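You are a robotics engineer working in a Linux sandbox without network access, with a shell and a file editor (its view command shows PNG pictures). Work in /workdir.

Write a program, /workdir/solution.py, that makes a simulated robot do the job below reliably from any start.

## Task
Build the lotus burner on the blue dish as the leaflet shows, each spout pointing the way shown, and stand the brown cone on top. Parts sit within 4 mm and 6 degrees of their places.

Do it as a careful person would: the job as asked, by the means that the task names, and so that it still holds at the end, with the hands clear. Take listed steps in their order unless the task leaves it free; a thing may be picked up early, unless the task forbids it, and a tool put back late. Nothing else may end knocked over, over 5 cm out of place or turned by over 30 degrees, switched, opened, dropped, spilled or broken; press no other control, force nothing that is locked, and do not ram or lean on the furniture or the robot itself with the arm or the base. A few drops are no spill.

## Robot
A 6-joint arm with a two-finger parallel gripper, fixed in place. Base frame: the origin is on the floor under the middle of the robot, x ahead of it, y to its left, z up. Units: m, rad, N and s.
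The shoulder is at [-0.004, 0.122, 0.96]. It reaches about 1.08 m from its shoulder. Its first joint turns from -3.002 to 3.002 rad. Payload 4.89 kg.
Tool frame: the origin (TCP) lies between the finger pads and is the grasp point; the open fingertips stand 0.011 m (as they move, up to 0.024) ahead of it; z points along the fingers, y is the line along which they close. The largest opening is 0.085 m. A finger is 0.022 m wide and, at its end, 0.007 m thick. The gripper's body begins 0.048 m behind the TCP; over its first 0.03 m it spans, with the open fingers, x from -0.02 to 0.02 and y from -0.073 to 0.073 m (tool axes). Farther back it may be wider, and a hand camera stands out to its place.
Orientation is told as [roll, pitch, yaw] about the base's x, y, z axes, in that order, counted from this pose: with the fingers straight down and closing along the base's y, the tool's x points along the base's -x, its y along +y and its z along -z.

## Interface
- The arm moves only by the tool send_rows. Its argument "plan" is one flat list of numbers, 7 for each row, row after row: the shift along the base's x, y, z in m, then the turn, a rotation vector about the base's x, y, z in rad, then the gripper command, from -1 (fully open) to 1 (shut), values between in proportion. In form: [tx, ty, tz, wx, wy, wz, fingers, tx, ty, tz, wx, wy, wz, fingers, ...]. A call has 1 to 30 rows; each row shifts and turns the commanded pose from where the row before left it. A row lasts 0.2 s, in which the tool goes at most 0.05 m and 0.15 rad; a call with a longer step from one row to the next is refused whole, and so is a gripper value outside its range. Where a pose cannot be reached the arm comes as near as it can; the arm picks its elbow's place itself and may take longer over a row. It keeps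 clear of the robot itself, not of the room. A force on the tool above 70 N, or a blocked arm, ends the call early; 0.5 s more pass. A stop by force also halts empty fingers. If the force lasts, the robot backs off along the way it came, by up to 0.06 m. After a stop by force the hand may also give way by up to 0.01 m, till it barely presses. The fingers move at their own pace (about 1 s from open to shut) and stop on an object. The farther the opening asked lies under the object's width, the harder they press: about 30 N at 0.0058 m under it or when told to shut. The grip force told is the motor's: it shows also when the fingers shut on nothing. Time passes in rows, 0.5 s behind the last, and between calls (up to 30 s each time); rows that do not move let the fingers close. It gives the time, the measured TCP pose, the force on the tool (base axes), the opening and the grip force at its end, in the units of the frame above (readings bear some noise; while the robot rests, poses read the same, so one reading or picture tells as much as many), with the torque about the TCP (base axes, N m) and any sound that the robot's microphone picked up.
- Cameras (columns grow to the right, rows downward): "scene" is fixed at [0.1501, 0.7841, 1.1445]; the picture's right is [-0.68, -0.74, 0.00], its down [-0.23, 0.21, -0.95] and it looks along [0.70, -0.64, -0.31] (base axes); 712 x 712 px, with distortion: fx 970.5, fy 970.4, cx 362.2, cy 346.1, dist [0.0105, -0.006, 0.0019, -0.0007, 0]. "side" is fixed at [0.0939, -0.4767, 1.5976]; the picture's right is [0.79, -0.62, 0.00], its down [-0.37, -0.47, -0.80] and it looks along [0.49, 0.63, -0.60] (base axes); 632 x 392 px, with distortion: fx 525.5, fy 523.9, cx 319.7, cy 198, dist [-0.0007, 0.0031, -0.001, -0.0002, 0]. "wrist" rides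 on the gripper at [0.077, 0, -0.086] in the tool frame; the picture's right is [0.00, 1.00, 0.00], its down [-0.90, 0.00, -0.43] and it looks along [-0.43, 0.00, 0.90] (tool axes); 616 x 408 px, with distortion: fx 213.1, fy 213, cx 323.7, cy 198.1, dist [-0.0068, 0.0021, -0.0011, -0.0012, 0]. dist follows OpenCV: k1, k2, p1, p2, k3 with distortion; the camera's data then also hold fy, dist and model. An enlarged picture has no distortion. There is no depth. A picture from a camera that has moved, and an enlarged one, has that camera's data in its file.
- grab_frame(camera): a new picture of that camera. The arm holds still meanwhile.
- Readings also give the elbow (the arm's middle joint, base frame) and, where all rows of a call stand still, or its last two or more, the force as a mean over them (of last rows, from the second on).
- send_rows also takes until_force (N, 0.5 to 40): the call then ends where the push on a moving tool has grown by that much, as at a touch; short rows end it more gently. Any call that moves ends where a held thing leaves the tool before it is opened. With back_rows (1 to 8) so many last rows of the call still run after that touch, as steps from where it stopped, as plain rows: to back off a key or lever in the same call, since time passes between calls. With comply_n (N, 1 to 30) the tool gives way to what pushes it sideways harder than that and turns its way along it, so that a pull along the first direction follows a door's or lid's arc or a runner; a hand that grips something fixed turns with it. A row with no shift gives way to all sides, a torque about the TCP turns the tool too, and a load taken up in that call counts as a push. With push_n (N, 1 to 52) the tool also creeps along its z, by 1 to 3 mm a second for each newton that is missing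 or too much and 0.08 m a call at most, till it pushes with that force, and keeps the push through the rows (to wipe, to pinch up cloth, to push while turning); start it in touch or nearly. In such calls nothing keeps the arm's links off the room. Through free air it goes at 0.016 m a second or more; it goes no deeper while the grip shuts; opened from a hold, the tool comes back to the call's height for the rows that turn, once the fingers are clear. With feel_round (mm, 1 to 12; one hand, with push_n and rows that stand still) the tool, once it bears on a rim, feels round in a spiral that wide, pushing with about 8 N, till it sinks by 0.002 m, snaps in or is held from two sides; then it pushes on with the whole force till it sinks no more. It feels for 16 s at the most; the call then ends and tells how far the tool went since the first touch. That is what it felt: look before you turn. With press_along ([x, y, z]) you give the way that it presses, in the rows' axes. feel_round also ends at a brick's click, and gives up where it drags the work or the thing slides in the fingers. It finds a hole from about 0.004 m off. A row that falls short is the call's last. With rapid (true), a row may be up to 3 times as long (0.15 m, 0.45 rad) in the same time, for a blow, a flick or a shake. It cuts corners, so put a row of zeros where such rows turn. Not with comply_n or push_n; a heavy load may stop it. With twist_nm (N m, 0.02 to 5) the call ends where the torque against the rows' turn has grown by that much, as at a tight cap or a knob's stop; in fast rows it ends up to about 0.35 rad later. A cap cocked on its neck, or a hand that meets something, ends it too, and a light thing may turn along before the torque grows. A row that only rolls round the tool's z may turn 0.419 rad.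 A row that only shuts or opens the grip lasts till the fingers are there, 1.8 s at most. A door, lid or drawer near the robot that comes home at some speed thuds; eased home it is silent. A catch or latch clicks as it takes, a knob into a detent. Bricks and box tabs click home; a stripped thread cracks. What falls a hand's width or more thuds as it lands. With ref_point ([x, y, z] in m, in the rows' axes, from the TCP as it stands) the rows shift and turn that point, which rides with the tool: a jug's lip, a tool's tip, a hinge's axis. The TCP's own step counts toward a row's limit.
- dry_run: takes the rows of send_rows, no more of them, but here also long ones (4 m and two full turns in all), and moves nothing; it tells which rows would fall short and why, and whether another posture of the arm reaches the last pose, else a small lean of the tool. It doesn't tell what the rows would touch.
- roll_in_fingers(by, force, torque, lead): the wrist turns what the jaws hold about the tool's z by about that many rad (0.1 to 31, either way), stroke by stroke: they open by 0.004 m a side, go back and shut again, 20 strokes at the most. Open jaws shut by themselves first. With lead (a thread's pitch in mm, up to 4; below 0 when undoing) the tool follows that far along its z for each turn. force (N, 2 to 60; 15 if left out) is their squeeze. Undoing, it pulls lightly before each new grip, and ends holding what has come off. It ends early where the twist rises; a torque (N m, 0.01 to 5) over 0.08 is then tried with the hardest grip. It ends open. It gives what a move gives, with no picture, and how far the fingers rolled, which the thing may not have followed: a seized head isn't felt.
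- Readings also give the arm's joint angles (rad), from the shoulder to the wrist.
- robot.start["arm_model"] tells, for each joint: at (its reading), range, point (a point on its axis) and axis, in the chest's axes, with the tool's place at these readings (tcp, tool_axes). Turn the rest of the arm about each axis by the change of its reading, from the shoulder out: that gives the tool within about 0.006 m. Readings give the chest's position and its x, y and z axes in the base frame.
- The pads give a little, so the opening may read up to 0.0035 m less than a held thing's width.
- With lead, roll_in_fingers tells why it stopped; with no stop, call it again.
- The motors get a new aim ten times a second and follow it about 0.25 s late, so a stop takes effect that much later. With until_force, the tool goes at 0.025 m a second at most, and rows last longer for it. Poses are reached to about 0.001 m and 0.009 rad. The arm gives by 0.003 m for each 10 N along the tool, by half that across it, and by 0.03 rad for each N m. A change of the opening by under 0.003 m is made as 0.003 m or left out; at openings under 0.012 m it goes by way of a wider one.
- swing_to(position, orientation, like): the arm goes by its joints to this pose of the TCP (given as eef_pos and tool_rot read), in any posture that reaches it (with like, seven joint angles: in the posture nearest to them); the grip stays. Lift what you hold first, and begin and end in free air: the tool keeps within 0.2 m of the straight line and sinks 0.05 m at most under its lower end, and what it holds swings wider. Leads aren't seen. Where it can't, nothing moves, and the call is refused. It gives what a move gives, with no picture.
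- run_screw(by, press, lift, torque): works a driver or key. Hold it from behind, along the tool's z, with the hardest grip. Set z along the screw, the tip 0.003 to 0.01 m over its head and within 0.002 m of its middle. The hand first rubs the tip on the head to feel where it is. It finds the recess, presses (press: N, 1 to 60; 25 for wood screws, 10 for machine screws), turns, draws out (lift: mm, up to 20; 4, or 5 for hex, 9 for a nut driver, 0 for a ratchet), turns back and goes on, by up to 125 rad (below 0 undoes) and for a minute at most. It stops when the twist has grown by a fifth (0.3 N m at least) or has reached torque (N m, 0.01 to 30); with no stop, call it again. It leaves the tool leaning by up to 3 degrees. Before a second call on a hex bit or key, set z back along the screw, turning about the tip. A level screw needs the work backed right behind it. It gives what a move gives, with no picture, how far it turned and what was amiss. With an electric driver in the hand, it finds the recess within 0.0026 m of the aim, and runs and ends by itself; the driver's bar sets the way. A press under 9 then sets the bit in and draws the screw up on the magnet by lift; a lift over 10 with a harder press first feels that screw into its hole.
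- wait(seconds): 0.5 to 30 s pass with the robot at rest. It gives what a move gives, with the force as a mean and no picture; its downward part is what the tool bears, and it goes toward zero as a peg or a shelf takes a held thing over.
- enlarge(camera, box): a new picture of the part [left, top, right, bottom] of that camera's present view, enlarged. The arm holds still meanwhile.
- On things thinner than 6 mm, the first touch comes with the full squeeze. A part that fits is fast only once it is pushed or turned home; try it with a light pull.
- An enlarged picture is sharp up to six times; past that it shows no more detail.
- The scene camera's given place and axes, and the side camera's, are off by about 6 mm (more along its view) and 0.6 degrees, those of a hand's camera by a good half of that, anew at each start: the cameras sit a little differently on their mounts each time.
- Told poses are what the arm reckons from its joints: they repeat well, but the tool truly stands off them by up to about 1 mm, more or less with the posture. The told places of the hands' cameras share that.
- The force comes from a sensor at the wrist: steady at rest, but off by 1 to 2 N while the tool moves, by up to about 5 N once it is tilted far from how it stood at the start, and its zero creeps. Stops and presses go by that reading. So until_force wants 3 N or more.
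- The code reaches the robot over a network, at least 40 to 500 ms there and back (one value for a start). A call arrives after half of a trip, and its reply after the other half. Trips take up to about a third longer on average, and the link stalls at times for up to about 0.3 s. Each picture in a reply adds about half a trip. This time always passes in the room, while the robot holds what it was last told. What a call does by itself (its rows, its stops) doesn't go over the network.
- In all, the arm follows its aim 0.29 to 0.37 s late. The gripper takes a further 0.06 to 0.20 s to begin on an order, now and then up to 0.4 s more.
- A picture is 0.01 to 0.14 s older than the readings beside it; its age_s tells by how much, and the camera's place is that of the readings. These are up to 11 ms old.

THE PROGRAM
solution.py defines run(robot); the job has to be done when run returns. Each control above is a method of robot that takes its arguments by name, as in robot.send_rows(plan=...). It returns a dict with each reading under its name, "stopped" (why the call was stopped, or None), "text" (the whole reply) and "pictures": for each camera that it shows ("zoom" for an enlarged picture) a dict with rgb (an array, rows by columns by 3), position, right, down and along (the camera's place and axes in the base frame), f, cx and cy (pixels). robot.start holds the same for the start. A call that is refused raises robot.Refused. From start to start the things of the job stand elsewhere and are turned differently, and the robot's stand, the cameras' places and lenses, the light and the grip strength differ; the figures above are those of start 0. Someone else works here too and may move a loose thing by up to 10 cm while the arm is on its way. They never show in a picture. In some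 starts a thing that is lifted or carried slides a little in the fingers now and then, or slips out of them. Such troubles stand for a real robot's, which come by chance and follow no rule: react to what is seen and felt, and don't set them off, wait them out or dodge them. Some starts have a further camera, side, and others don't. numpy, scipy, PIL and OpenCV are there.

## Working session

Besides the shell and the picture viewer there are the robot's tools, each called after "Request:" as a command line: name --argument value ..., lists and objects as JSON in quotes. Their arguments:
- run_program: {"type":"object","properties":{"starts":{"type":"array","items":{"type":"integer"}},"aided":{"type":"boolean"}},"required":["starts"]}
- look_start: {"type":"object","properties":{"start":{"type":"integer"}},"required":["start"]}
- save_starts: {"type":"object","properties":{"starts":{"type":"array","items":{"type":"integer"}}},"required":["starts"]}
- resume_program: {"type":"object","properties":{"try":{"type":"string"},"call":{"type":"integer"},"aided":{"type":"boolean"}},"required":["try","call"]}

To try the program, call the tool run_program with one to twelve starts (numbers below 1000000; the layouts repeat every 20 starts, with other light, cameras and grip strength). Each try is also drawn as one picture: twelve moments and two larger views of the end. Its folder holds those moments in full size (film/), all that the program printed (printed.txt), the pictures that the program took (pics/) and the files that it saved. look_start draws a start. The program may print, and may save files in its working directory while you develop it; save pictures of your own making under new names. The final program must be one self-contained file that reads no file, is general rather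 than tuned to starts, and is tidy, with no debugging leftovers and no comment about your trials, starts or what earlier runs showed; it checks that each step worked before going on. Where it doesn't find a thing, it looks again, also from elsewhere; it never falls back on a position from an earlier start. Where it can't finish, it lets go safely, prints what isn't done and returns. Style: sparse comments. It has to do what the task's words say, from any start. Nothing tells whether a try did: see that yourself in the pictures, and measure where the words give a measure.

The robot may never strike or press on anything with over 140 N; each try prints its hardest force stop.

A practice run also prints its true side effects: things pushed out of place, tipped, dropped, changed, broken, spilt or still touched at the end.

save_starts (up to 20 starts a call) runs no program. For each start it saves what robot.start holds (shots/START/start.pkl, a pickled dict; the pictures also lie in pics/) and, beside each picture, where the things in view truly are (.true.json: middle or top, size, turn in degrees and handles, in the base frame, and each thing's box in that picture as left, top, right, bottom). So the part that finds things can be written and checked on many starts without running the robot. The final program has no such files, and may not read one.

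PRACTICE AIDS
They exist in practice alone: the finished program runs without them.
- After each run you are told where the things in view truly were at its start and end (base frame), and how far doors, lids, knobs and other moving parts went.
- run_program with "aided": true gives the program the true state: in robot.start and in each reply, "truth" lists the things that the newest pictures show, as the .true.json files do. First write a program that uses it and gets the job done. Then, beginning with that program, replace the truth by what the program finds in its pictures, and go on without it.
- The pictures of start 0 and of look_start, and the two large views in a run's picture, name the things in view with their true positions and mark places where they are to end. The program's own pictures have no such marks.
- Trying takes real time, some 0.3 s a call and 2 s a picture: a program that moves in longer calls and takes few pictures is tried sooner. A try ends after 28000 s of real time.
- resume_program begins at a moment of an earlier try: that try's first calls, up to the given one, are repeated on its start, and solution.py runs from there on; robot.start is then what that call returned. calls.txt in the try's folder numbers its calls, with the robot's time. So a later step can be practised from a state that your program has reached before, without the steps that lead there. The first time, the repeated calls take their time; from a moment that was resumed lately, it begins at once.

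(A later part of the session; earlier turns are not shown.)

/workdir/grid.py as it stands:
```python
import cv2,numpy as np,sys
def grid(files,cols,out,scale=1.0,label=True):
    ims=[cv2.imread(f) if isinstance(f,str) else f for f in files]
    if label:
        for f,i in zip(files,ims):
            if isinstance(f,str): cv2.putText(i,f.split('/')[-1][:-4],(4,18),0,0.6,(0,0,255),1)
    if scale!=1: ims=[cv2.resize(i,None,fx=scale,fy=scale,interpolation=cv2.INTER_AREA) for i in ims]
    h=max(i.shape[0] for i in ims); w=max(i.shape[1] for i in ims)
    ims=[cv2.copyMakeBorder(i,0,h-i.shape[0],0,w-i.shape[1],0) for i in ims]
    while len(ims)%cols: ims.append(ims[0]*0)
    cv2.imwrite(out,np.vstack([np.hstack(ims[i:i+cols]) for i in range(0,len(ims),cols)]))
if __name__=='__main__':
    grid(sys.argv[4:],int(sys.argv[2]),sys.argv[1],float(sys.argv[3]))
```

```bash
cd /workdir && sed -n 1040,1561p solution.py
```

```text
        gap = min(body[:, 2].min() - self.floor(pose(part.middle)), KDTree(self.obstacles(part)).query(body)[0].min())
        return shapes.quality(pose) * (1 if abs(gap) < 0.012 else 0.5)

    def rough_poses(self, part, views):
        """How the part might lie on the likeliest patches of its colour, best first."""
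        spots = self.table_spots(views)
        over_dish = self.dish.pose(block([-0.085, -0.085, 0.008], [0.085, 0.085, 0.16], 0.006))
        spots = np.vstack([spots + UP * 0.008, spots + UP * 0.024, over_dish])
        for view in views:
            view.hide([t.body() for t in self.known(part) if part.colour == "brass" and t is not self.dish])
        merit = colour_share(views, part.colour, spots, block([-3 * MM] * 3, [3 * MM] * 3, 1.0))
        found = []
        for spot in spots[peaks(spots, merit, 0.25, 0.035, 10)]:
            shapes = self.silhouettes(views, part, spot)
            pose = shapes.search()
            found.append((self.credit(shapes, pose), pose))
            if found[-1][0] > 0.6:
                break
        return [pose for quality, pose in sorted(found, key=lambda t: -t[0]) if quality > 0.1]

    def at_its_place(self, part):
        elsewhere, part.pose = part.pose, self.dish.pose * part.place
        middle = part.pose(part.middle)
        sightings = (self.sight(part) and self.sits_right(part)
                     for yaw in (0, 1.7, -1.7) if self.face(middle, yaw, 0, 0.24))
        if (part.base is self.dish or part.base.placed) and sum(sightings) > 1:
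            return True
        part.pose = elsewhere
        return False

    def find_anyhow(self, part, views):
        """Finds a part that may have fallen, by close looks from several sides."""
        standing, best = part.pose, (0.2, None, None)
        for guess in [standing] * (standing is not None) + self.rough_poses(part, views)[:3]:
            part.pose, point = guess, guess(part.middle)
            close_ups = [self.arm.close_up(point + ring(part.height / 2 + 0.03, 0), 0)
                         for yaw, pitch in ((0, 0.45), (-1.8, -0.45), (0, -0.45), (1.8, -0.45))
                         if self.face(point, yaw, pitch, 0.22)]
            shapes = self.silhouettes(close_ups if len(close_ups) > 2 else close_ups + views, part, point)
            pose = shapes.search()
            if guess is standing and shapes.quality(guess) > max(shapes.quality(pose) - 0.15, 0.1):
                return
            best = max(best, (self.credit(shapes, pose), pose, shapes.views), key=lambda t: t[0])
            if best[0] > 0.35:
                break
        _, part.pose, close_ups = best
        if part.pose is not None:
            self.settle(part, close_ups)

    def floor(self, point):
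        return self.table + self.dish.FLOOR * (length((point - self.dish.pose.p)[:2]) < 80 * MM)

    def settle(self, part, views):
        """Rests the part's pose on what is under it, and upright if it nearly is."""
        part.pose = pose = min(part.ways_round(), key=lambda pose: pose.tilt)
        if pose.tilt < 4 * DEG:
            self.uncover(views, part)
            pose = Pose(pose(part.middle) - part.middle, about_z(pose.heading))
            part.pose = scan(views, part, pose, pose, lattice(span(2 * MM, MM), span(2 * MM, MM),
                                                              np.arange(-30, 10) * MM))[0]
        body = part.body()
        lowest = body[body[:, 2].argmin()]
        if lowest[2] < self.floor(lowest) + 2.5 * MM:
            part.pose = part.pose.shifted(UP * (self.floor(lowest) - lowest[2]))
        if not part.fallen:
            part.pose = part.pin_down(views, part.pose)

    def sits_right(self, part):
        error = (self.dish.pose * part.place).inverse() * part.pose
        return length(error.p) < 3.5 * MM and error.tilt < 5 * DEG and abs(error.heading) * part.has_spout < 3.5 * DEG

    def sight(self, part):
        """Measures a part afresh near its known place; False if it isn't there."""
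        view = self.arm.close_up(part.body())
        self.uncover([view], part)
        pose, seen = part.standing(view)
        if seen:
            part.pose = pose
        return seen

    def seek(self, part):
        """The same, and from other sides if need be."""
        middle = part.pose(part.middle)
        return (self.arm.pose.tilt > 2.8 and self.sight(part)
                or any(self.face(middle, yaw) and self.sight(part) for yaw in (0, 1.7, -1.7)))

    def free_spot(self, near):
        spots = self.bare[length((self.bare - SHOULDER)[:, :2]) < 0.75]
        gaps = KDTree(self.obstacles()[:, :2]).query(spots[:, :2])[0]
        return spots[np.argmax(np.minimum(gaps, 0.07) - 0.05 * length(spots - near))]

    def neighbours_stay(self, part):
        """Whether the other loose parts in view still stand where they stood."""
        view = self.arm.overview(0.48)
        moves = lattice(span(4 * MM, 2 * MM), span(4 * MM, 2 * MM))
        for other in self.known(part):
            if other is self.dish or other.placed or other.fallen or length(other.pose.p - part.pose.p) > 0.2:
                continue
            self.uncover([view], other)
            if (view.sees(view.project(other.body())).mean() > 0.9
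                    and scan([view], other, other.pose, other.pose, moves, True)[1] < 0.25):
                return False
        return True


# ---------------------------------------------------------------- the job

PLAY = 12 * MM
STEEPEST = 60 * DEG
RIGHTS_ITSELF = 30 * DEG


class Job(Bench):
    def __init__(self, robot):
        super().__init__(robot)
        self.made_way = set()

    def goal(self, part):
        return Pose(part.base.pose(part.seat), self.dish.pose.R @ part.place.R)

    # Planning

    def room(self, tool, part, pose, points, play=PLAY):
        """How well the hand fits round the part in that pose, in m; less if the camera's view is barred."""
        if not wrist_allows(tool) or headroom(tool) < 0.06 or wrist_joints(tool)[:, 2].min() < self.table + 0.08:
            return -1.0
        boxes = hand_boxes(part.width, part.width + play)
        if part.has_spout:
            points = np.vstack([points, pose(part.spout)])
        points = points[points[:, 2] > lowest_point(tool, boxes) - 2 * MM]
        gap = min(clearance(tool, boxes, points), 12 * MM)
        if gap > 0 and tool.tilt < 170 * DEG:
            way = [tool.shifted(k * way_out(tool)) for k in (0.012, 0.025, 0.045, 0.07, 0.1)]
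            return min(gap, wrist_clearance(tool, points), *(clearance(t, boxes, points) for t in way))
        top = tool.inverse()(pose(UP * part.height))[2]
        barred = clearance(tool, [((0, 0, -0.12), (0.07, 0.012, top - 8 * MM))], points) == 0
        effort = length(rotvec(tool.R @ self.arm.pose.R.T))
        return gap * (0.6 if barred else 1) - 0.2 * MM * effort

    def placing(self, part, hold, goal, points, any_way=False):
        """The best pose of the tool that brings a part held like that to the goal, and its room."""
        spins = span(np.pi, 5 * DEG) if any_way or not part.has_spout else [0.0]
        options = []
        for spin in spins:
            pose = goal.varied(Pose(goal(part.middle)), [0, 0, 0, 0, 0, spin])
            tool, top_away = pose * hold.inverse(), max(pose.axis[:2] @ unit(pose.p[:2]), 0)
            options.append((tool, self.room(tool, part, pose, points) * (1 - 0.8 * top_away)))
        return max(options, key=lambda t: t[1])

    def grasping(self, part, onward=True):
        """The best pose of the tool for taking the part, and its room; onward: a bowl's room at its place counts."""
        points, options = self.obstacles(part), []
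        if part.fallen:
            return self.grasping_fallen(part, points)
        for step, higher in itertools.product(range(70), (0, 7 * MM)):
            tool = upright(part.pose(UP * (part.tips + higher + fingertip(part.width))),
                           part.pose.heading + step * np.pi / 35)
            room = self.room(tool, part, part.pose, points)
            if part.has_spout and onward:
                room = min(room, self.placing(part, tool.inverse() * part.pose, self.goal(part), points)[1])
            on_flats = part.has_spout and step % 5 == 0
            options.append((room * (1.6 if on_flats else 1) * (0.6 if higher else 1), room, tool))
        _, room, tool = max(options, key=lambda t: t[0])
        return tool, room

    def resting(self, part, hold):
        """The most upright pose over the origin in which a part held like that can be set down, if any."""
        boxes = hand_boxes(part.width, part.width + PLAY)
        for tilt, sign in itertools.product(part.rests, (1, -1)):
            R = turn(sign * tilt * DEG * hold.R[1])
            pose = Pose(-UP * (part.solid @ R[2]).min(), R)
            tool = pose * hold.inverse()
            if tool.tilt > np.pi - STEEPEST and lowest_point(tool, boxes) > 2 * MM:
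                return pose

    def grasping_fallen(self, part, points):
        """Leans the tool toward the part's top, so that it can be set down more upright than it lies."""
        boxes, tip, options = hand_boxes(part.width, part.width + PLAY), fingertip(part.width), []
        for pose in part.ways_round():
            steepest = np.arctan2(pose.R[2, 1], pose.R[2, 0])
            for spin, lean, sign in itertools.product(span(np.pi, 12 * DEG)[1:], part.leans, (1, -1)):
                R = pose.R @ about_z(steepest + spin) @ turn([0, sign * lean * DEG, 0]) @ DOWN
                if -R[2, 2] < np.cos(STEEPEST) or abs(R[2, 1]) > 0.55:
                    continue
                for waist, depth in itertools.product(part.waists, (10 * MM, 5 * MM)):
                    point = pose(UP * waist)
                    tool = Pose(point - R[:, 2] * (tip - depth), R)
                    floor = max(self.floor(point), pose(part.solid)[:, 2].min()) + 1.3 * MM
                    tool = tool.shifted(way_out(tool) * max(floor - lowest_point(tool, boxes), 0) / way_out(tool)[2])
                    x, _, z = tool.inverse()(point)
                    bite = min(11 * MM - abs(x), tip - z, 8 * MM)
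                    rest = self.resting(part, tool.inverse() * pose) if bite > 2 * MM else None
                    if rest is not None:
                        gain = 1.0 if rest.tilt < RIGHTS_ITSELF else 0.1 + 0.1 * (pose.tilt - rest.tilt)
                        strain = max(np.pi - tool.tilt, np.pi - (rest * pose.inverse() * tool).tilt)
                        merit = gain * np.sqrt(bite) * (1.6 - strain) * (1 - abs(R[2, 1]))
                        options.append((merit / (1 + 15 * abs(waist - np.mean(part.waists))), tool, pose))
        best = (0.0, None, part.pose, -1.0)
        for merit, tool, pose in sorted(options, key=lambda t: -t[0]):
            if merit > best[0]:
                room = self.room(tool, part, pose, points, PLAY / 3) - MM
                best = max(best, (merit * min(room / (5 * MM), 1), tool, pose, room), key=lambda t: t[0])
        _, tool, part.pose, room = best
        return tool, room

    def rolls(self, part):
        """Strokes of the shut fingers over a lying stem: where they start, their way and the stem's."""
        across = np.arctan2(part.pose.axis[1], part.pose.axis[0]) + np.pi / 2
        for waist, side, flip, back in itertools.product(part.waists, (1, -1), (0, np.pi), span(8 * MM, 2 * MM)):
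            way = side * about_z(across)[:, 0]
            start, shift = part.pose(UP * waist) - back * way, (back + 9 * MM) * way
            yield upright(start + UP * (part.radius + fingertip(0)), across + flip), 2 * shift, shift

    def shoves(self, part):
        """The same for pushing a part from the side, which it may only half follow."""
        body, middle = part.body(), part.pose(part.middle)
        for heading, side, aside in itertools.product(span(np.pi, 15 * DEG)[1:], range(4), span(8 * MM, 4 * MM)):
            way, left, _ = about_z(heading).T
            tool = upright(middle + aside * left, heading + side * np.pi / 2)
            tool = tool.at_height(body[:, 2].min() + 6 * MM + fingertip(0))
            while clearance(tool.shifted(-3 * MM * UP), hand_boxes(0, 0), body) < 3 * MM:
                tool = tool.shifted(-2 * MM * way)
            yield tool, 40 * MM * way, (25 * MM - abs(aside)) * way

    def nudging(self, part):
        """For a part that lies against a fixture: a pose of the shut fingers, and a stroke that moves it off."""
        if self.grasping_fallen(part, np.vstack([self.dish.body(), *self.fixtures.values()]))[1] > 0:
            return None
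        points, boxes, middle, options = self.obstacles(part), hand_boxes(0, 0), part.pose(part.middle), []
        for tool, stroke, shift in [*self.shoves(part), *(self.rolls(part) if isinstance(part, Stem) else [])]:
            gain = length(points - middle - shift).min() - length(points - middle).min()
            way = (tool.shifted(k * stroke) for k in (0, 0.3, 0.6, 1))
            if gain > MM and wrist_allows(tool) and headroom(tool) > 0.05 and all(
                    min(clearance(t, boxes, points), wrist_clearance(t, points)) > MM for t in way):
                options.append((gain - 0.1 * length((tool.p - middle)[:2]), tool, stroke))
        return max(options, key=lambda t: t[0])[1:] if options else None

    # Handling

    def rise(self):
        """Straight up, till the fingers are clear of the parts."""
        tool = self.arm.pose
        points = np.vstack([tool.p] + [t.body() for t in self.known() if not t.held])
        top = points[length((points - tool.p)[:, :2]) < 0.12, 2].max()
        self.arm.move(tool.at_height(min(max(top, self.table + 0.1) + 0.04, tool.p[2] + headroom(tool))), 0.02)

    def clearing(self, tool, part):
        """How far the tool has to rise till the fingers are well over the part."""
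        return part.body()[:, 2].max() + 22 * MM - lowest_point(tool, hand_boxes(self.arm.width, self.arm.width))

    def pick(self, part, onward):
        arm = self.arm
        arm.open_to(part.width + PLAY)
        for _ in range(3):
            tool = self.grasping(part, onward)[0]
            grip = part.pose.inverse() * tool
            over = UP * self.clearing(tool, part)
            self.travel(tool.shifted(over))
            if not self.sight(part):
                raise part.lost("is not where it was")
            if not self.neighbours_stay(part):
                raise part.lost("has other neighbours than before")
            if close(part.pose * grip, tool, 3 * MM, 4 * DEG):
                break
        tool = part.pose * grip
        arm.align(tool.shifted(over))
        if not arm.feel(tool.p - arm.pose.p):
            raise part.lost("could not be reached: the hand touched something")
        if not self.sight(part) or not close(part.pose * grip, arm.pose, 4 * MM, 5 * DEG):
            raise part.lost("is not between the fingers")
        arm.align(part.pose * grip)
        arm.grasp(part)

    def pick_fallen(self, part):
        arm, (tool, room) = self.arm, self.grasping(part)
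        arm.open_to(part.width + min(PLAY / 3 + room, PLAY))
        over = way_out(tool) * (self.clearing(tool, part) + 3 * MM)
        self.travel(tool.shifted(over))
        shapes = self.silhouettes([arm.close_up(part.body())], part, part.pose(part.middle))
        if shapes.merit(part.pose) <= 0:
            raise part.lost("does not lie where it lay")
        arm.align(tool.shifted(over))
        if not arm.feel(tool.p - arm.pose.p):
            if length(tool.p - arm.pose.p) > 2.5 * MM:
                raise part.lost("could not be reached: the hand touched something")
            tool = arm.pose.shifted(UP * MM)
        arm.move(tool)
        arm.grasp(part)
        arm.move(arm.pose.shifted(over), 0.008)
        if arm.width < arm.gripped - 1.5 * MM:
            arm.feel(-over, step=2 * MM)
            self.let_go(part.pose.p[2])
            raise part.lost("slid in the fingers and was set back")

    def nudge(self, part, tool, stroke):
        arm = self.arm
        arm.open_to(0)
        over = UP * self.clearing(tool, part)
        self.travel(tool.shifted(over))
        arm.align(tool.shifted(0.7 * over))
        if arm.feel(tool.p - 3 * MM * UP - arm.pose.p, 3, 2 * MM):
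            arm.feel(stroke, 3, 2 * MM)
        else:
            arm.send(path(arm.pose, arm.pose.shifted(stroke), MM), push_n=3)
        arm.move(arm.pose.shifted(over), 0.005)
        raise part.lost("lay cornered and has to be found anew")

    def lift(self, part):
        """A part that slides far is set back, to be taken anew."""
        arm, stood, hold = self.arm, part.pose, self.arm.hold
        arm.move(arm.pose.shifted(UP * 55 * MM), 0.008)
        self.measure_hold()
        if arm.hold.p[2] - hold.p[2] > 0.55 * (part.height - part.tips):
            arm.feel(UP * (stood.p[2] - part.pose.p[2] - 3 * MM), step=2 * MM)
            if part.pose.p[2] < stood.p[2] + 4 * MM:
                self.let_go(stood.p[2])
                raise Trouble(f"the {part.name} slid in the fingers and was set back")

    def measure_hold(self):
        """Looks how the held part sits in the fingers, and follows it if it has slid."""
        arm, part = self.arm, self.arm.held
        pose, seen = part.in_hand(arm.close_up(np.vstack([part.body(), part.body() - 20 * MM * UP]), 8 * MM), arm.pose)
        if seen:
            part.pose, arm.hold = pose, arm.pose.inverse() * pose
        return seen

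    def let_go(self, level):
        """Opens, draws back and looks whether the part stands at that level."""
        arm, part = self.arm, self.arm.held
        standing = part.pose.tilt < RIGHTS_ITSELF
        if standing:
            part.pose = Pose([*part.pose.p[:2], level], about_z(part.pose.heading))
        arm.release(PLAY)
        arm.move(arm.pose.shifted(UP * self.clearing(arm.pose, part)), 0.01)
        part.in_doubt = not standing
        if standing and not self.seek(part):
            raise part.lost("is not where it was put")

    def park(self, part):
        """Sets the held part down on a free spot of the table, as upright as the hand can."""
        arm, spot = self.arm, self.free_spot(part.pose.p)
        rest = self.resting(part, arm.hold) or Pose(-UP * (part.body() - part.pose.p)[:, 2].min(), part.pose.R)
        rest = rest.shifted(spot - rest(part.middle) * [1, 1, 0])
        tool = self.placing(part, arm.hold, rest, self.obstacles(), True)[0]
        rest = tool * arm.hold
        self.travel(tool.shifted(UP * 45 * MM))
        if arm.hold.tilt > 160 * DEG:
            self.measure_hold()
        arm.align(rest.shifted(UP * 25 * MM) * arm.hold.inverse())
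        arm.feel(-UP * 32 * MM, step=2 * MM)
        self.let_go(self.table)

    # Fitting a part

    def over(self, tool, part):
        """The tool raised till the part's foot is higher than all around."""
        foot, points = tool(self.arm.hold.p), np.vstack([thing.body() for thing in self.known(part)])
        return tool.shifted(UP * (points[length((points - foot)[:, :2]) < 0.1, 2].max() + 40 * MM - foot[2]))

    def aim(self, part, goal, lift):
        """The tool's pose that holds the part straight above the goal, with the least turn from now."""
        spin = 0.0 if part.has_spout else (goal.inverse() * part.pose).heading
        return goal * Pose(UP * lift, about_z(spin)) * self.arm.hold.inverse()

    def measure_base(self, part):
        """Looks past the held part at what it goes onto."""
        arm = self.arm
        for aside in (45 * MM, 65 * MM, 30 * MM):
            tool = self.over(self.placing(part, arm.hold, self.goal(part), self.obstacles())[0], part)
            tool = tool.shifted(-aside * unit(tool.R[:, 0] * [1, 1, 0]))
            while headroom(tool) < 0.01:
                tool = tool.shifted(-0.005 * unit(tool.p * [1, 1, 0]))
            self.travel(tool)
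            if not self.follow_dish([arm.close_up(self.dish.pose(ring(0.065, 0.02)), 0)]):
                self.find_dish()
            elif part.base is self.dish or self.sight(part.base):
                return
        raise part.base.lost(f"was not seen under the {part.name}")

    def place(self, part):
        arm = self.arm
        self.measure_base(part)
        if not self.measure_hold():
            raise Trouble(f"the {part.name} does not sit in the fingers as it should")
        goal = self.goal(part)
        tool, room = self.placing(part, arm.hold, goal, self.obstacles())
        if room < MM:
            raise Trouble(f"the {part.name} needs another grip")
        self.travel(self.over(tool, part))
        self.measure_hold()
        self.insert(part, goal)
        self.let_go(goal.p[2])
        part.placed = self.sits_right(part)
        if not part.placed:
            raise part.lost("does not sit right")

    def insert(self, part, goal):
        """Where the part catches at the mouth, the push from the side tells which way the hole lies."""
        arm = self.arm
        arm.align(self.aim(part, goal, part.pose.p[2] - goal.p[2]), arm.hold.p)
        arm.feel(goal.p + UP * (part.depth + 6 * MM) - part.pose.p)
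        for _ in range(3):
            self.measure_hold()
            arm.align(self.aim(part, goal, part.depth + 4 * MM), arm.hold.p)
            free = arm.force
            for force in (5, 10):
                touched = not arm.feel(UP * (goal.p[2] - 6 * MM - part.pose.p[2]), force, 2 * MM)
                if touched and abs(part.pose.p[2] - goal.p[2]) < 3.5 * MM:
                    return
            goal = goal.shifted(np.clip((arm.force - free) / 3, -1, 1) * [MM, MM, 0])
            arm.move(arm.pose.shifted(UP * max(goal.p[2] + part.depth + 8 * MM - part.pose.p[2], 8 * MM)), 0.005)
        raise Trouble(f"the {part.name} did not go in")

    # The whole

    def wanted(self):
        """The parts that may be taken next: fallen ones first, then the stems in any order, then the rest in turn."""
        todo = [part for part in self.parts if not part.placed]
        too_early = [part for part in self.parts[max(self.parts.index(todo[0]), 3):] if part.placed]
        return ([part for part in todo if part.fallen] or too_early[-1:]
                or [part for part in todo if isinstance(part, Stem)] or todo[:1])

    def in_the_way(self, part):
        """The nearest part that can be taken away, and has not been taken away for this one before."""
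        on_top = [other for other in self.parts[3:] if other.placed][-1:] or self.parts[:3]
        body = KDTree(part.body())
        gaps = {other: body.query(other.body())[0].min() for other in self.parts
                if other is not part and (other in on_top or not other.placed) and (other, part) not in self.made_way}
        for other in sorted(gaps, key=gaps.get):
            if (other.placed or gaps[other] < 0.06) and self.grasping(other, False)[1] > 0:
                return other
        raise DeadEnd(f"the hand has no room to take the {part.name}")

    def carry(self, part, onward):
        """Takes the part onward to its place, or else to a free spot."""
        if part.fallen:
            self.pick_fallen(part)
        else:
            self.pick(part, onward)
            self.lift(part)
        if onward:
            self.place(part)
        else:
            self.park(part)

    def make_room(self, part):
        stroke = part.fallen and self.nudging(part)
        if stroke:
            self.nudge(part, *stroke)
        else:
            other = self.in_the_way(part)
            self.carry(other, False)
            self.made_way.add((other, part))

    def step(self):
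        if self.arm.held:
            return self.park(self.arm.held)
        self.rise()
        if any(part.pose is None or part.in_doubt for part in self.parts):
            return self.survey()
        rooms = {part: min(self.grasping(part, False)[1], 8 * MM) for part in self.wanted()}
        part = max(rooms, key=rooms.get)
        if rooms[part] <= 0:
            return self.make_room(part)
        return self.carry(part, not (part.placed or part.fallen) and self.grasping(part)[1] > 2 * MM)

    def inspect(self):
        """Looks whether all still sits right; the bowls stand for the stems under them."""
        unsure = self.parts[3:]
        for yaw in (-0.4, 1.7, -1.7, 0.6, 2.5):
            if unsure and self.face(self.dish.pose([0, 0.015, 0.07]), yaw, 0, 0.22):
                self.follow_dish([self.arm.close_up(self.dish.pose(ring(0.065, 0.02)), 0)])
                unsure = [part for part in unsure if not (self.sight(part) and self.sits_right(part))]
        if unsure:
            raise unsure[-1].lost("does not sit right any more")

    def back_off(self):
        arm = self.arm
        if not arm.held and arm.grip > 0.99:
            arm.open_to(arm.width + PLAY)
        arm.move(arm.pose.shifted(way_out(arm.pose) * np.clip(headroom(arm.pose), -0.01, 0.03)), 0.01)

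    def attempt(self, action):
        """The weight of the trouble that it met, if any."""
        try:
            action()
            return 0
        except Trouble as trouble:
            print(trouble)
            return trouble.weight
        except Exception as error:
            print(f"a step was refused or failed: {error}")
            return 2

    def build(self):
        patience = 18
        for _ in range(60):
            complete = all(part.placed for part in self.parts)
            trouble = self.attempt(self.inspect if complete else self.step)
            patience -= trouble
            if trouble:
                self.attempt(self.back_off)
            if complete and not trouble or patience <= 0:
                return

    def leave(self):
        arm = self.arm
        if arm.held:
            self.attempt(lambda: self.park(arm.held))
        if arm.held:
            self.attempt(lambda: arm.feel(UP * (self.table - arm.pose.p[2])))
            self.attempt(lambda: arm.release(PLAY))
        self.attempt(self.rise)
        self.attempt(lambda: self.look_down(arm.pose.p - [0.06, 0, 0]))
        undone = [part.name for part in self.parts if not part.placed]
        print("Not done: " + ", ".join(undone) if undone else "The burner is built.")


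def run(robot):
    job = Job(robot)
    job.build()
    job.leave()
```

```bash
cd /workdir && cut -c1-200 runs/026_start1200/calls.txt | sed -n 185,250p; ls runs/026_start1200/pics | grep png | tail -30 | tr '\n' ' '
```

```text
185 349.9 s enlarge
186 352.4 s send_rows
187 352.8 s enlarge
188 355.7 s send_rows
189 356.1 s enlarge
190 359.1 s send_rows
191 359.5 s enlarge
192 362.2 s send_rows
193 362.7 s enlarge
194 367.6 s send_rows
195 367.9 s enlarge
196 372.0 s send_rows
197 372.5 s enlarge
198 378.9 s send_rows
199 379.3 s enlarge
200 383.8 s send_rows
201 384.2 s enlarge
202 389.1 s send_rows
203 389.4 s enlarge
204 394.3 s send_rows
205 394.7 s enlarge
206 397.2 s send_rows
207 399.5 s send_rows
208 400.8 s send_rows
209 406.7 s send_rows
210 407.1 s enlarge
211 408.6 s send_rows
212 409.9 s send_rows
213 411.1 s send_rows
214 416.7 s send_rows
215 417.9 s send_rows
216 420.4 s send_rows
217 421.7 s send_rows
218 424.5 s send_rows
219 428.8 s send_rows
220 430.4 s send_rows
221 434.3 s send_rows
222 435.7 s wait
223 437.4 s send_rows
224 438.6 s send_rows
225 440.4 s send_rows
226 443.0 s send_rows
227 443.5 s enlarge
228 445.6 s send_rows
229 447.4 s send_rows
230 448.7 s send_rows
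231 451.6 s send_rows
232 452.0 s enlarge
233 452.8 s enlarge
234 454.3 s send_rows
235 458.4 s send_rows
236 458.9 s enlarge
237 460.5 s send_rows
238 462.9 s send_rows
239 464.2 s send_rows
240 466.8 s send_rows
241 467.2 s enlarge
242 474.2 s send_rows
243 474.7 s enlarge
244 475.3 s enlarge
245 475.9 s enlarge
246 478.9 s send_rows
247 479.3 s enlarge
248 481.6 s send_rows
249 487.4 s send_rows
250 488.0 s enlarge
286_zoom.png 288_zoom.png 291_zoom.png 300_zoom.png 306_zoom.png 308_zoom.png 313_zoom.png 320_zoom.png 324_zoom.png 325_zoom.png 326_zoom.png 328_zoom.png 331_zoom.png 340_zoom.png 346_zoom.png 347_zoom.png 353_zoom.png 358_zoom.png 361_zoom.png 362_zoom.png 363_zoom.png 365_zoom.png 368_zoom.png 375_zoom.png 377_zoom.png 378_zoom.png 379_zoom.png 380_zoom.png 381_zoom.png 385_zoom.png 
```

```bash
cd /workdir && cat > mont.py <<'E'
import sys, cv2, numpy as np
out=sys.argv[1]; fs=sys.argv[2:]
ims=[]
for f in fs:
    im=cv2.imread(f); h,w=im.shape[:2]; s=min(400/w,320/h)
    im=cv2.resize(im,None,fx=s,fy=s,interpolation=cv2.INTER_AREA)
    c=np.zeros((320,400,3),np.uint8); c[:im.shape[0],:im.shape[1]]=im[:320,:400]
    cv2.putText(c,f.split('/')[-1][:3],(4,20),0,0.7,(0,0,255),2); ims.append(c)
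while len(ims)%4: ims.append(np.zeros((320,400,3),np.uint8))
cv2.imwrite(out,np.vstack([np.hstack(ims[i:i+4]) for i in range(0,len(ims),4)]))
E
P=runs/026_start1200/pics; ls $P | grep png | sed -n 44,75p | tr '\n' ' '; cut -c1-100 runs/026_start1200/calls.txt | sed -n 150,186p | tr '\n' ';'
```

```text
162_zoom.png 169_zoom.png 172_zoom.png 173_zoom.png 174_zoom.png 176_zoom.png 181_zoom.png 190_zoom.png 195_zoom.png 196_zoom.png 198_zoom.png 199_zoom.png 203_zoom.png 207_zoom.png 209_zoom.png 212_zoom.png 214_zoom.png 216_zoom.png 218_zoom.png 220_zoom.png 223_zoom.png 225_zoom.png 227_zoom.png 229_zoom.png 231_zoom.png 234_zoom.png 236_zoom.png 238_zoom.png 240_zoom.png 243_zoom.png 248_zoom.png 267_zoom.png 150 289.6 s send_rows;151 290.9 s send_rows;152 294.2 s send_rows;153 295.6 s wait;154 297.2 s send_rows;155 298.4 s send_rows;156 300.3 s send_rows;157 300.7 s enlarge;158 302.7 s send_rows;159 304.7 s send_rows;160 306.0 s send_rows;161 309.5 s send_rows;162 309.9 s enlarge;163 310.7 s enlarge;164 313.4 s send_rows;165 313.8 s enlarge;166 314.6 s enlarge;167 316.1 s send_rows;168 320.2 s send_rows;169 320.6 s enlarge;170 322.6 s send_rows;171 324.7 s send_rows;172 328.6 s send_rows;173 329.0 s enlarge;174 331.8 s send_rows;175 332.2 s enlarge;176 334.4 s send_rows;177 334.9 s enlarge;178 339.7 s send_rows;179 340.1 s enlarge;180 342.5 s send_rows;181 342.9 s enlarge;182 346.8 s send_rows;183 347.3 s enlarge;184 349.5 s send_rows;185 349.9 s enlarge;186 352.4 s send_rows;
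```

```bash
cd /workdir && P=runs/026_start1200/pics; python3 mont.py m1.png $P/190_zoom.png $P/195_zoom.png $P/196_zoom.png $P/198_zoom.png $P/199_zoom.png $P/203_zoom.png $P/207_zoom.png $P/243_zoom.png; P=runs/026_start1202/pics; python3 mont.py m2.png $(ls $P/0[0-4]*_zoom.png)
```

```text
(no output)
```

View /workdir/m1.png

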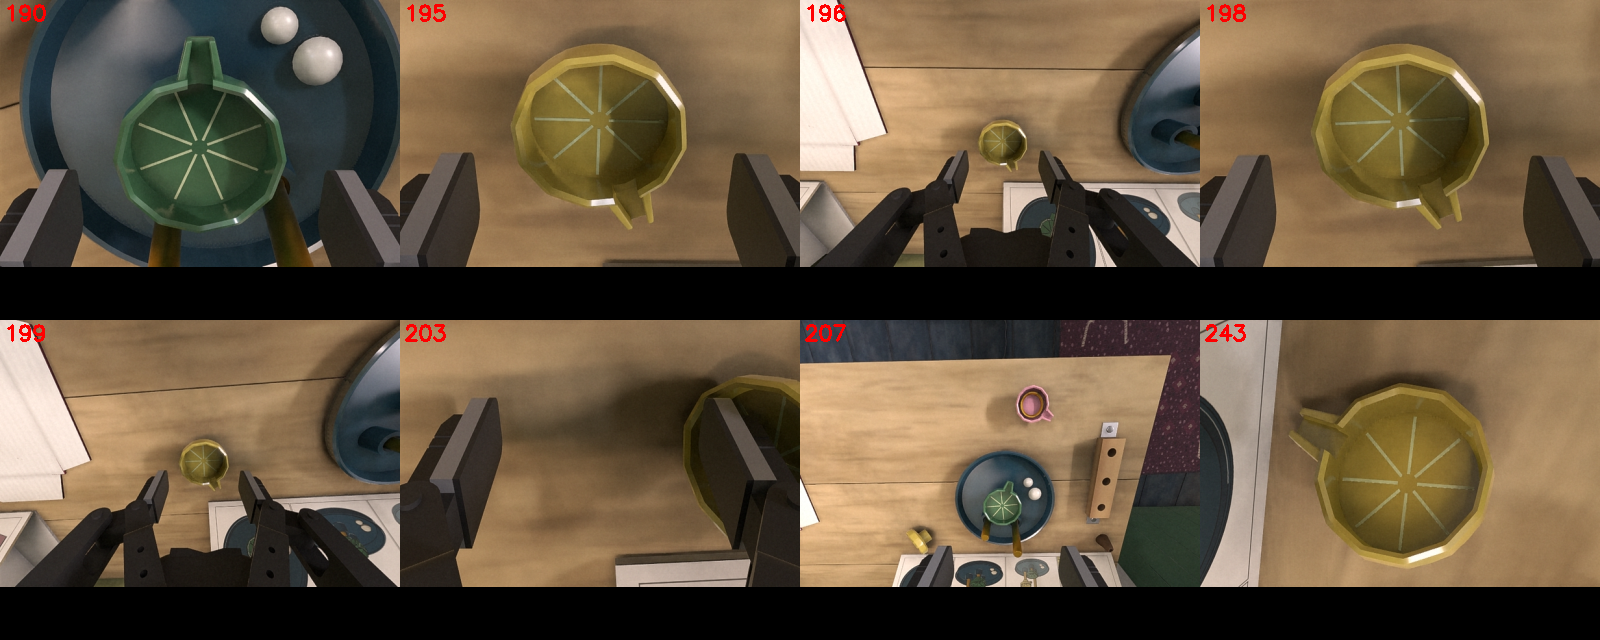

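View /workdir/m2.png

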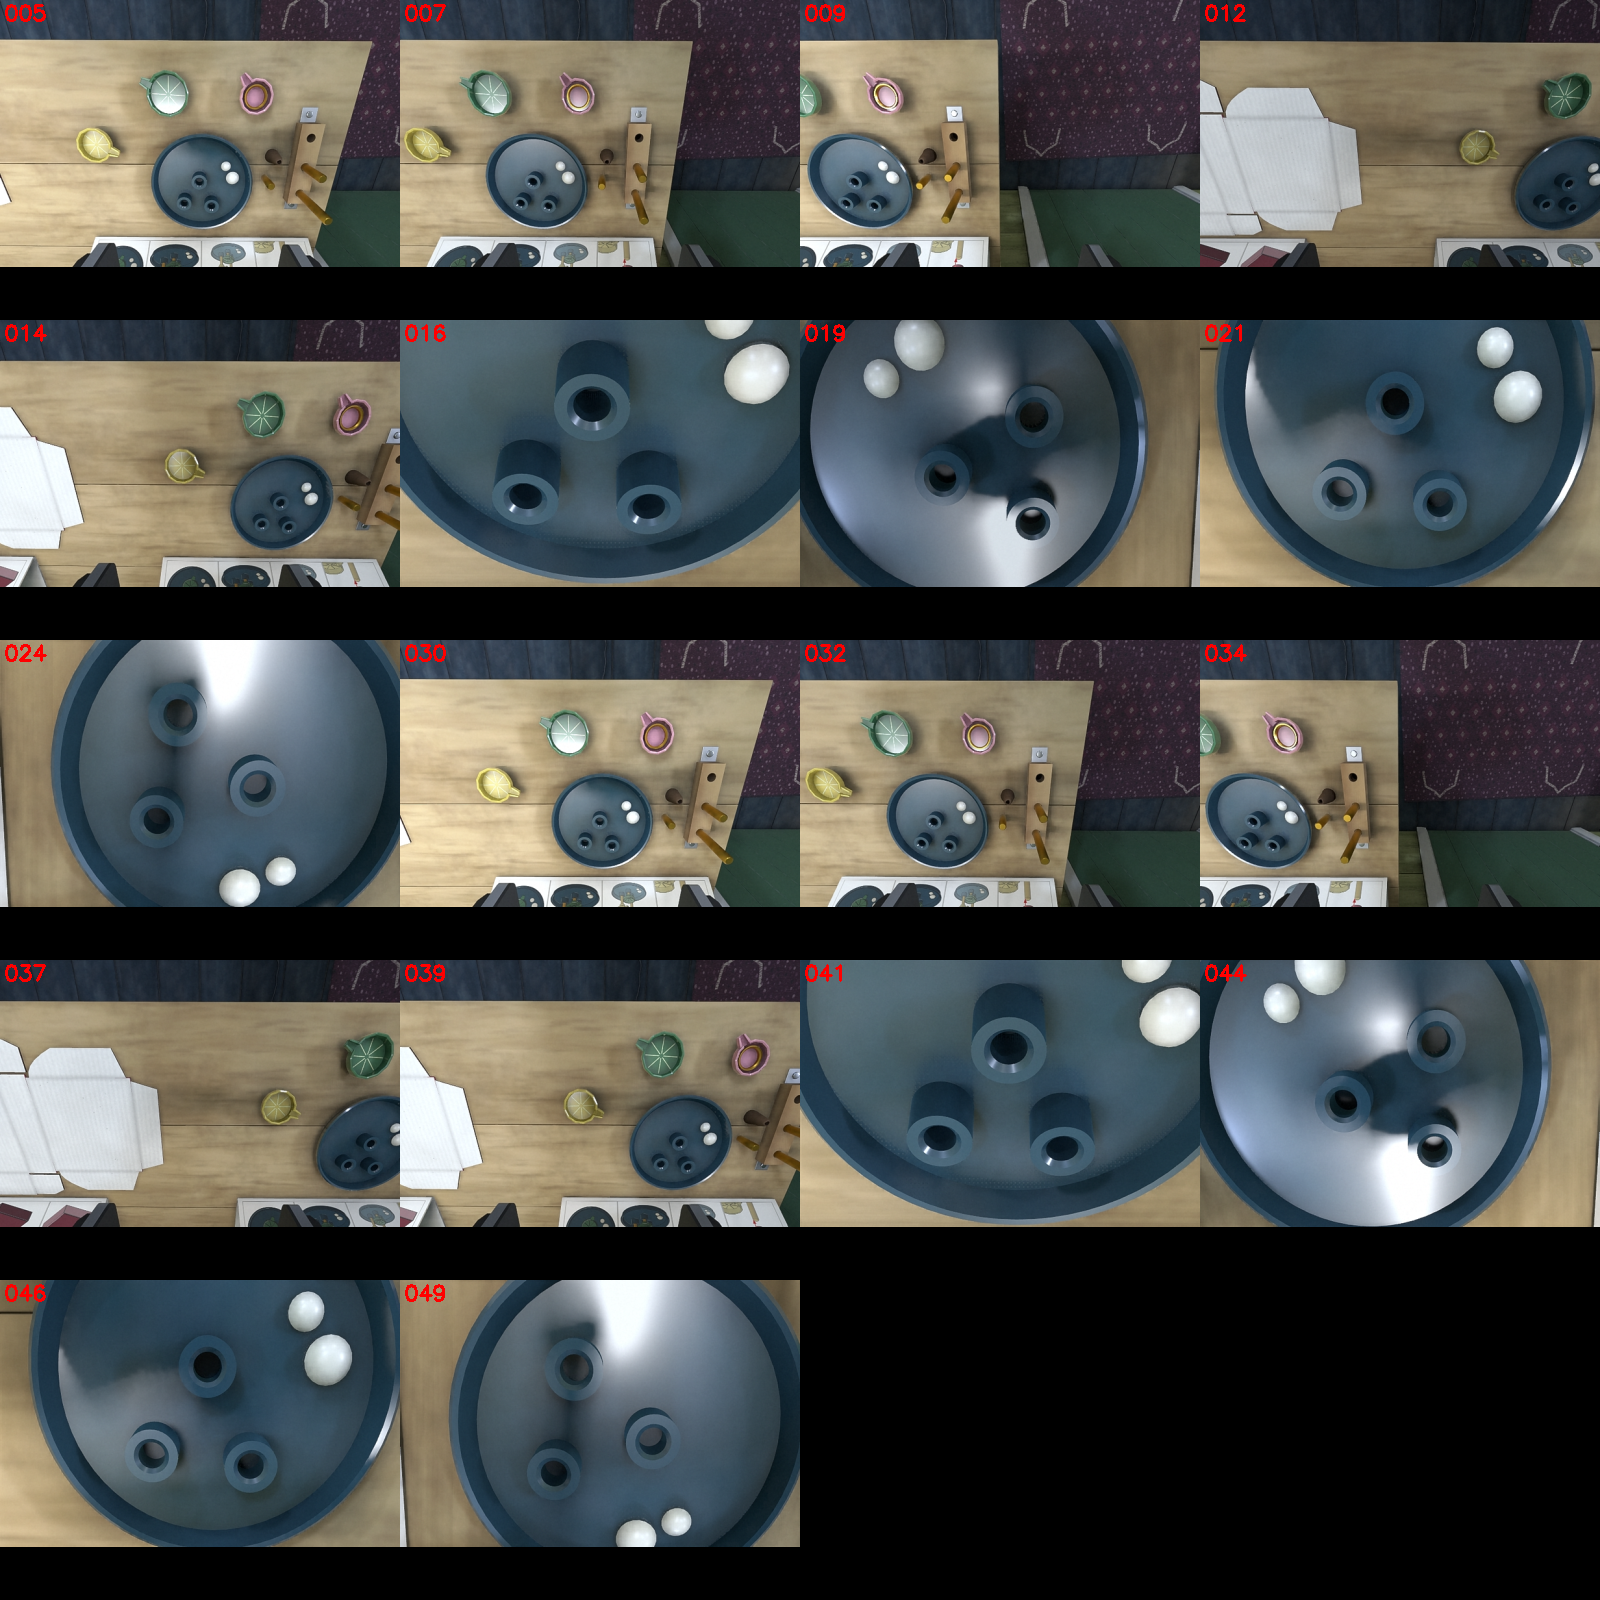

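```bash
cd /workdir && P=runs/026_start1200/pics; for i in 195 198 203 243 248; do echo $i; cat $P/${i}_zoom.json | tr -d ' \n' | cut -c1-420; echo; done; cat devlib.py | head -60; cat cal_reg.py | head -60
```

```text
195
{"position":[0.6929,0.0435,0.898],"right":[-0.0269,0.9997,0.0014],"down":[0.9017,0.0237,0.4318],"along":[0.4315,0.0129,-0.9019],"f":786.3,"cx":301.1,"cy":147.9,"age_s":0.045}

198
{"position":[0.6943,0.0484,0.8978],"right":[0.0482,0.9989,-0.0007],"down":[0.9026,-0.0433,0.4283],"along":[0.4277,-0.0213,-0.9037],"f":786.3,"cx":295.5,"cy":151.7,"age_s":0.047}

203
{"position":[0.6925,0.0486,0.8559],"right":[0.0482,0.9989,0.0055],"down":[0.9001,-0.0459,0.4331],"along":[0.433,-0.0159,-0.9013],"f":625.8,"cx":299.1,"cy":50.3,"age_s":0.039}

243
{"position":[0.8331,-0.0347,0.9392],"right":[-0.973,-0.2306,-0.0014],"down":[-0.1449,0.6069,0.7815],"along":[-0.1794,0.7606,-0.6239],"f":1120.3,"cx":305.9,"cy":547.7,"age_s":0.029}

248
{"position":[0.7646,0.0954,0.9513],"right":[0.8247,0.5401,0.1677],"down":[0.5533,-0.8319,-0.042],"along":[0.1168,0.1274,-0.9849],"f":1164.4,"cx":300.5,"cy":65.9,"age_s":0.035}

import pickle,glob,os,sys,numpy as np,cv2
from grid import grid
np.set_printoptions(suppress=True,linewidth=170,precision=2)
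def load(path):
    L=pickle.load(open(path+'/log.pkl','rb')); return {n:(p,l) for n,p,l in L}
def build(parts=None):
    fs=sorted(glob.glob('/workdir/src/p*.py'))
    return '\n\n'.join(open(f).read().rstrip()+'\n' for f in fs[:parts])
def draw(v,pts,sc=1,im=None,col=(0,0,255),gain=1.3):
    if im is None: im=cv2.resize(np.clip(v.rgb[:,:,::-1]*gain,0,255).astype(np.uint8),None,fx=sc,fy=sc,interpolation=cv2.INTER_CUBIC)
    for p in (v.project(pts)+0.5)*sc-0.5:
        if abs(p).max()<1e4: cv2.circle(im,(int(p[0]*16),int(p[1]*16)),14,col,-1,cv2.LINE_AA,4)
    return im
def log(run):
    L=pickle.load(open(glob.glob(f'/workdir/runs/{run}*')[0]+'/log.pkl','rb')); return L
def pic(L,i):
    p=dict(list(L[i][3].values())[0]); p['rgb']=cv2.imdecode(p['rgb'],1); return p
def sheet(L,idx,cols=3,sc=0.9,out='/workdir/tmp/v.png'):
    ims=[]
    for i in idx:
        im=cv2.resize(pic(L,i)['rgb'][:,:,::-1].copy(),(int(616*sc),int(411*sc))); cv2.putText(im,str(i),(4,18),0,0.6,(0,0,255),2); ims.append(im)
    tile(ims,cols,out)
def tile(ims,cols,out='/workdir/tmp/v.png'):
    ims=ims+[ims[0]*0]*(-len(ims)%cols)
    cv2.imwrite(out,np.vstack([np.hstack(ims[i:i+cols]) for i in range(0,len(ims),cols)]))
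def calls(L,a,b):
    for i in range(a,b):
        n,k,o,_=L[i]; p=np.reshape(k['plan'],(-1,7)) if 'plan' in k else None
        print(i,n,'' if p is None else (len(p),np.round(p[:,:3].sum(0)*1000,1).tolist(),np.round(p[:,3:6].sum(0),2).tolist(),round(p[-1,6],2)),{a:b for a,b in k.items() if a not in('plan','camera')},*[o.get(x) for x in('time_s','eef_pos','contact_force','width','gripper_force','stopped') if x in o])
def restore(ns,L,i):
    """A Job in the state it had when picture i was taken; its robot hands out that picture."""
    class R:
        start={**L[0][2],'pictures':{'wrist':{**L[0][3]['wrist'],'rgb':cv2.imdecode(L[0][3]['wrist']['rgb'],1)}}}
        def enlarge(s,**k): return {'pictures':{'zoom':pic(L,i)}}
    j=ns['Job'](R()); Pose=ns['Pose']; s=L[i][2]['snap']; P=lambda q: None if q is None else Pose(*q)
    j.arm.state=[L[k][2] for k in range(i) if 'eef_pos' in L[k][2]][-1]
    j.arm.mount,j.table,j.arm.hold,j.calibrated=s['mount'],s['table'],P(s['hold']),True
    j.fixtures=dict(s.get('fixtures',{}))
    for t in j.parts+[j.dish]:
        q,t.held,t.placed=s['things'][t.name]; t.pose=P(q)
        if t.held: j.arm.held=t
    return j
def tru(L,i,name):
    for k in range(i,-1,-1):
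        for t in L[k][2].get('truth',[]):
            if t['name'].startswith(name.split()[0]) and 'size' in t: return t
import sys
from devlib import *
from multiprocessing import Pool
exec(build().replace("            if share > 0.7 and view.sees(view.project(pose(points)))","            DBG.append((round(float(share),2),np.round((pose.p-self.dish.pose.p)*1000).astype(int).tolist()))\n            if share > 0.7 and view.sees(view.project(pose(points)))").replace("        if share < 0.55","        DBG.append(round(float(share),2))\n        if share < 0.55"))
def data(d):
    f='/tmp/cal_'+d.split('/')[-1]+'.pkl'
    if not os.path.exists(f):
        L=pickle.load(open(d+'/log.pkl','rb'))[:30]; pickle.dump(L,open(f,'wb'))
    return pickle.load(open(f,'rb'))
def one(d):
    global DBG; DBG=[]
    cv2.setNumThreads(1); L=data(d)
    idx=[i for i,l in enumerate(L) if l[0]=='enlarge' and 'snap' in l[2]]
    if not idx or 'by' not in L[idx[0]][2]['snap']: return
    cal=[i for i in idx if 'calibrate' in L[i][2]['snap']['by']]
    if not cal: return
    pre=[i for i in idx if i<cal[0]][-5:]
    V={}
    for i in pre+cal: V[i]=restore(globals(),L,i).arm.picture([0,0,1,1])
    j=restore(globals(),L,cal[0]); j.calibrated=False; it=list(cal)
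    if 'p' in sys.argv:
        rng=np.random.default_rng(int(d[-3:])); e=rng.normal(size=6)*[2,2,4,3.6,3.6,3.6]*2.2*MM
        for v in V.values():
            v.told=v.told*Pose(e[:3],turn(e[3:])).inverse(); v.remount(np.zeros(6))
        v=V[pre[0]]; g=j.dish.pose.p; j.dish.pose=None; j.table=0.74
        sp=j.dish_spots([v], g[:2] - 0.25, g[:2] + 0.25, 0.005, 1)
        if not j.fit_dish(v,sp[0]): return d[5:],'NO FIT',e*1000
    j.face=lambda *a: bool(it); j.arm.close_up=lambda *a: V[it.pop(0)]
    try: j.calibrate([V[i] for i in pre])
    except Trouble as e: DBG.append(str(e))
    t=tru(L,cal[-1],'blue')
    return d[5:],len(cal),(j.dish.pose.p-np.r_[t['centre'][:2],0.74])*1000,j.arm.mount*1000,DBG if 'v' in sys.argv else DBG[-1]
if __name__=='__main__':
    ds=[d for a in sys.argv[1:] if a[0]=='0' for d in sorted(glob.glob(f'runs/{a}*')) if os.path.exists(d+'/log.pkl')]
    with Pool(2) as p:
        for r in p.imap(one,ds):
            if r: print(*r)
```

View /workdir/runs/026_start1200/pics/203_zoom.png

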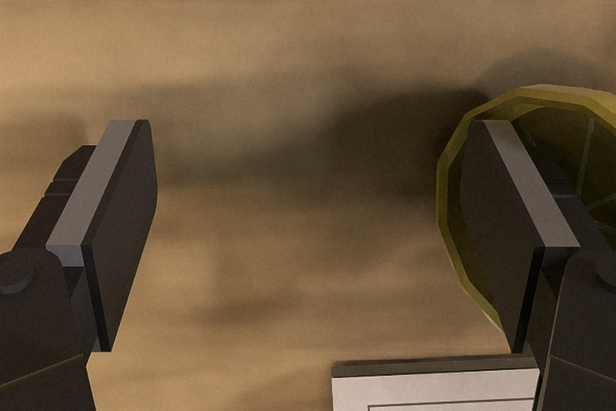

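```bash
cd /workdir && P=runs/026_start1200/pics; python3 mont.py m1.png $P/{214,216,218,220,223,225,227,229,231,234,236,238,240,243,248,267}_zoom.png; ls $P | grep png | sed -n 74,84p | tr '\n' ' '; for d in runs/026_*; do echo $d $(wc -l < $d/calls.txt) $(tr '\n' '|' < $d/printed.txt); done
```

```text
248_zoom.png 267_zoom.png 272_zoom.png 273_zoom.png 276_zoom.png 282_zoom.png 284_zoom.png 285_zoom.png 286_zoom.png 288_zoom.png 291_zoom.png runs/026_start1200 338 the yellow bowl is not between the fingers|The burner is built.|
runs/026_start1201 294 the yellow bowl is not where it was|The burner is built.|
runs/026_start1202 300 the views of the dish don't agree|The burner is built.|
runs/026_start1203 276 The burner is built.|
runs/026_start1204 311 the pink bowl is not where it was|The burner is built.|
runs/026_start1205 272 The burner is built.|
runs/026_start1206 265 The burner is built.|
runs/026_start1207 289 the yellow bowl is not where it was|The burner is built.|
runs/026_start1208 308 the brown cone is not where it was|The burner is built.|
runs/026_start1209 260 The burner is built.|
runs/026_start1210 271 The burner is built.|
runs/026_start1211 292 The burner is built.|
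```

View /workdir/m1.png

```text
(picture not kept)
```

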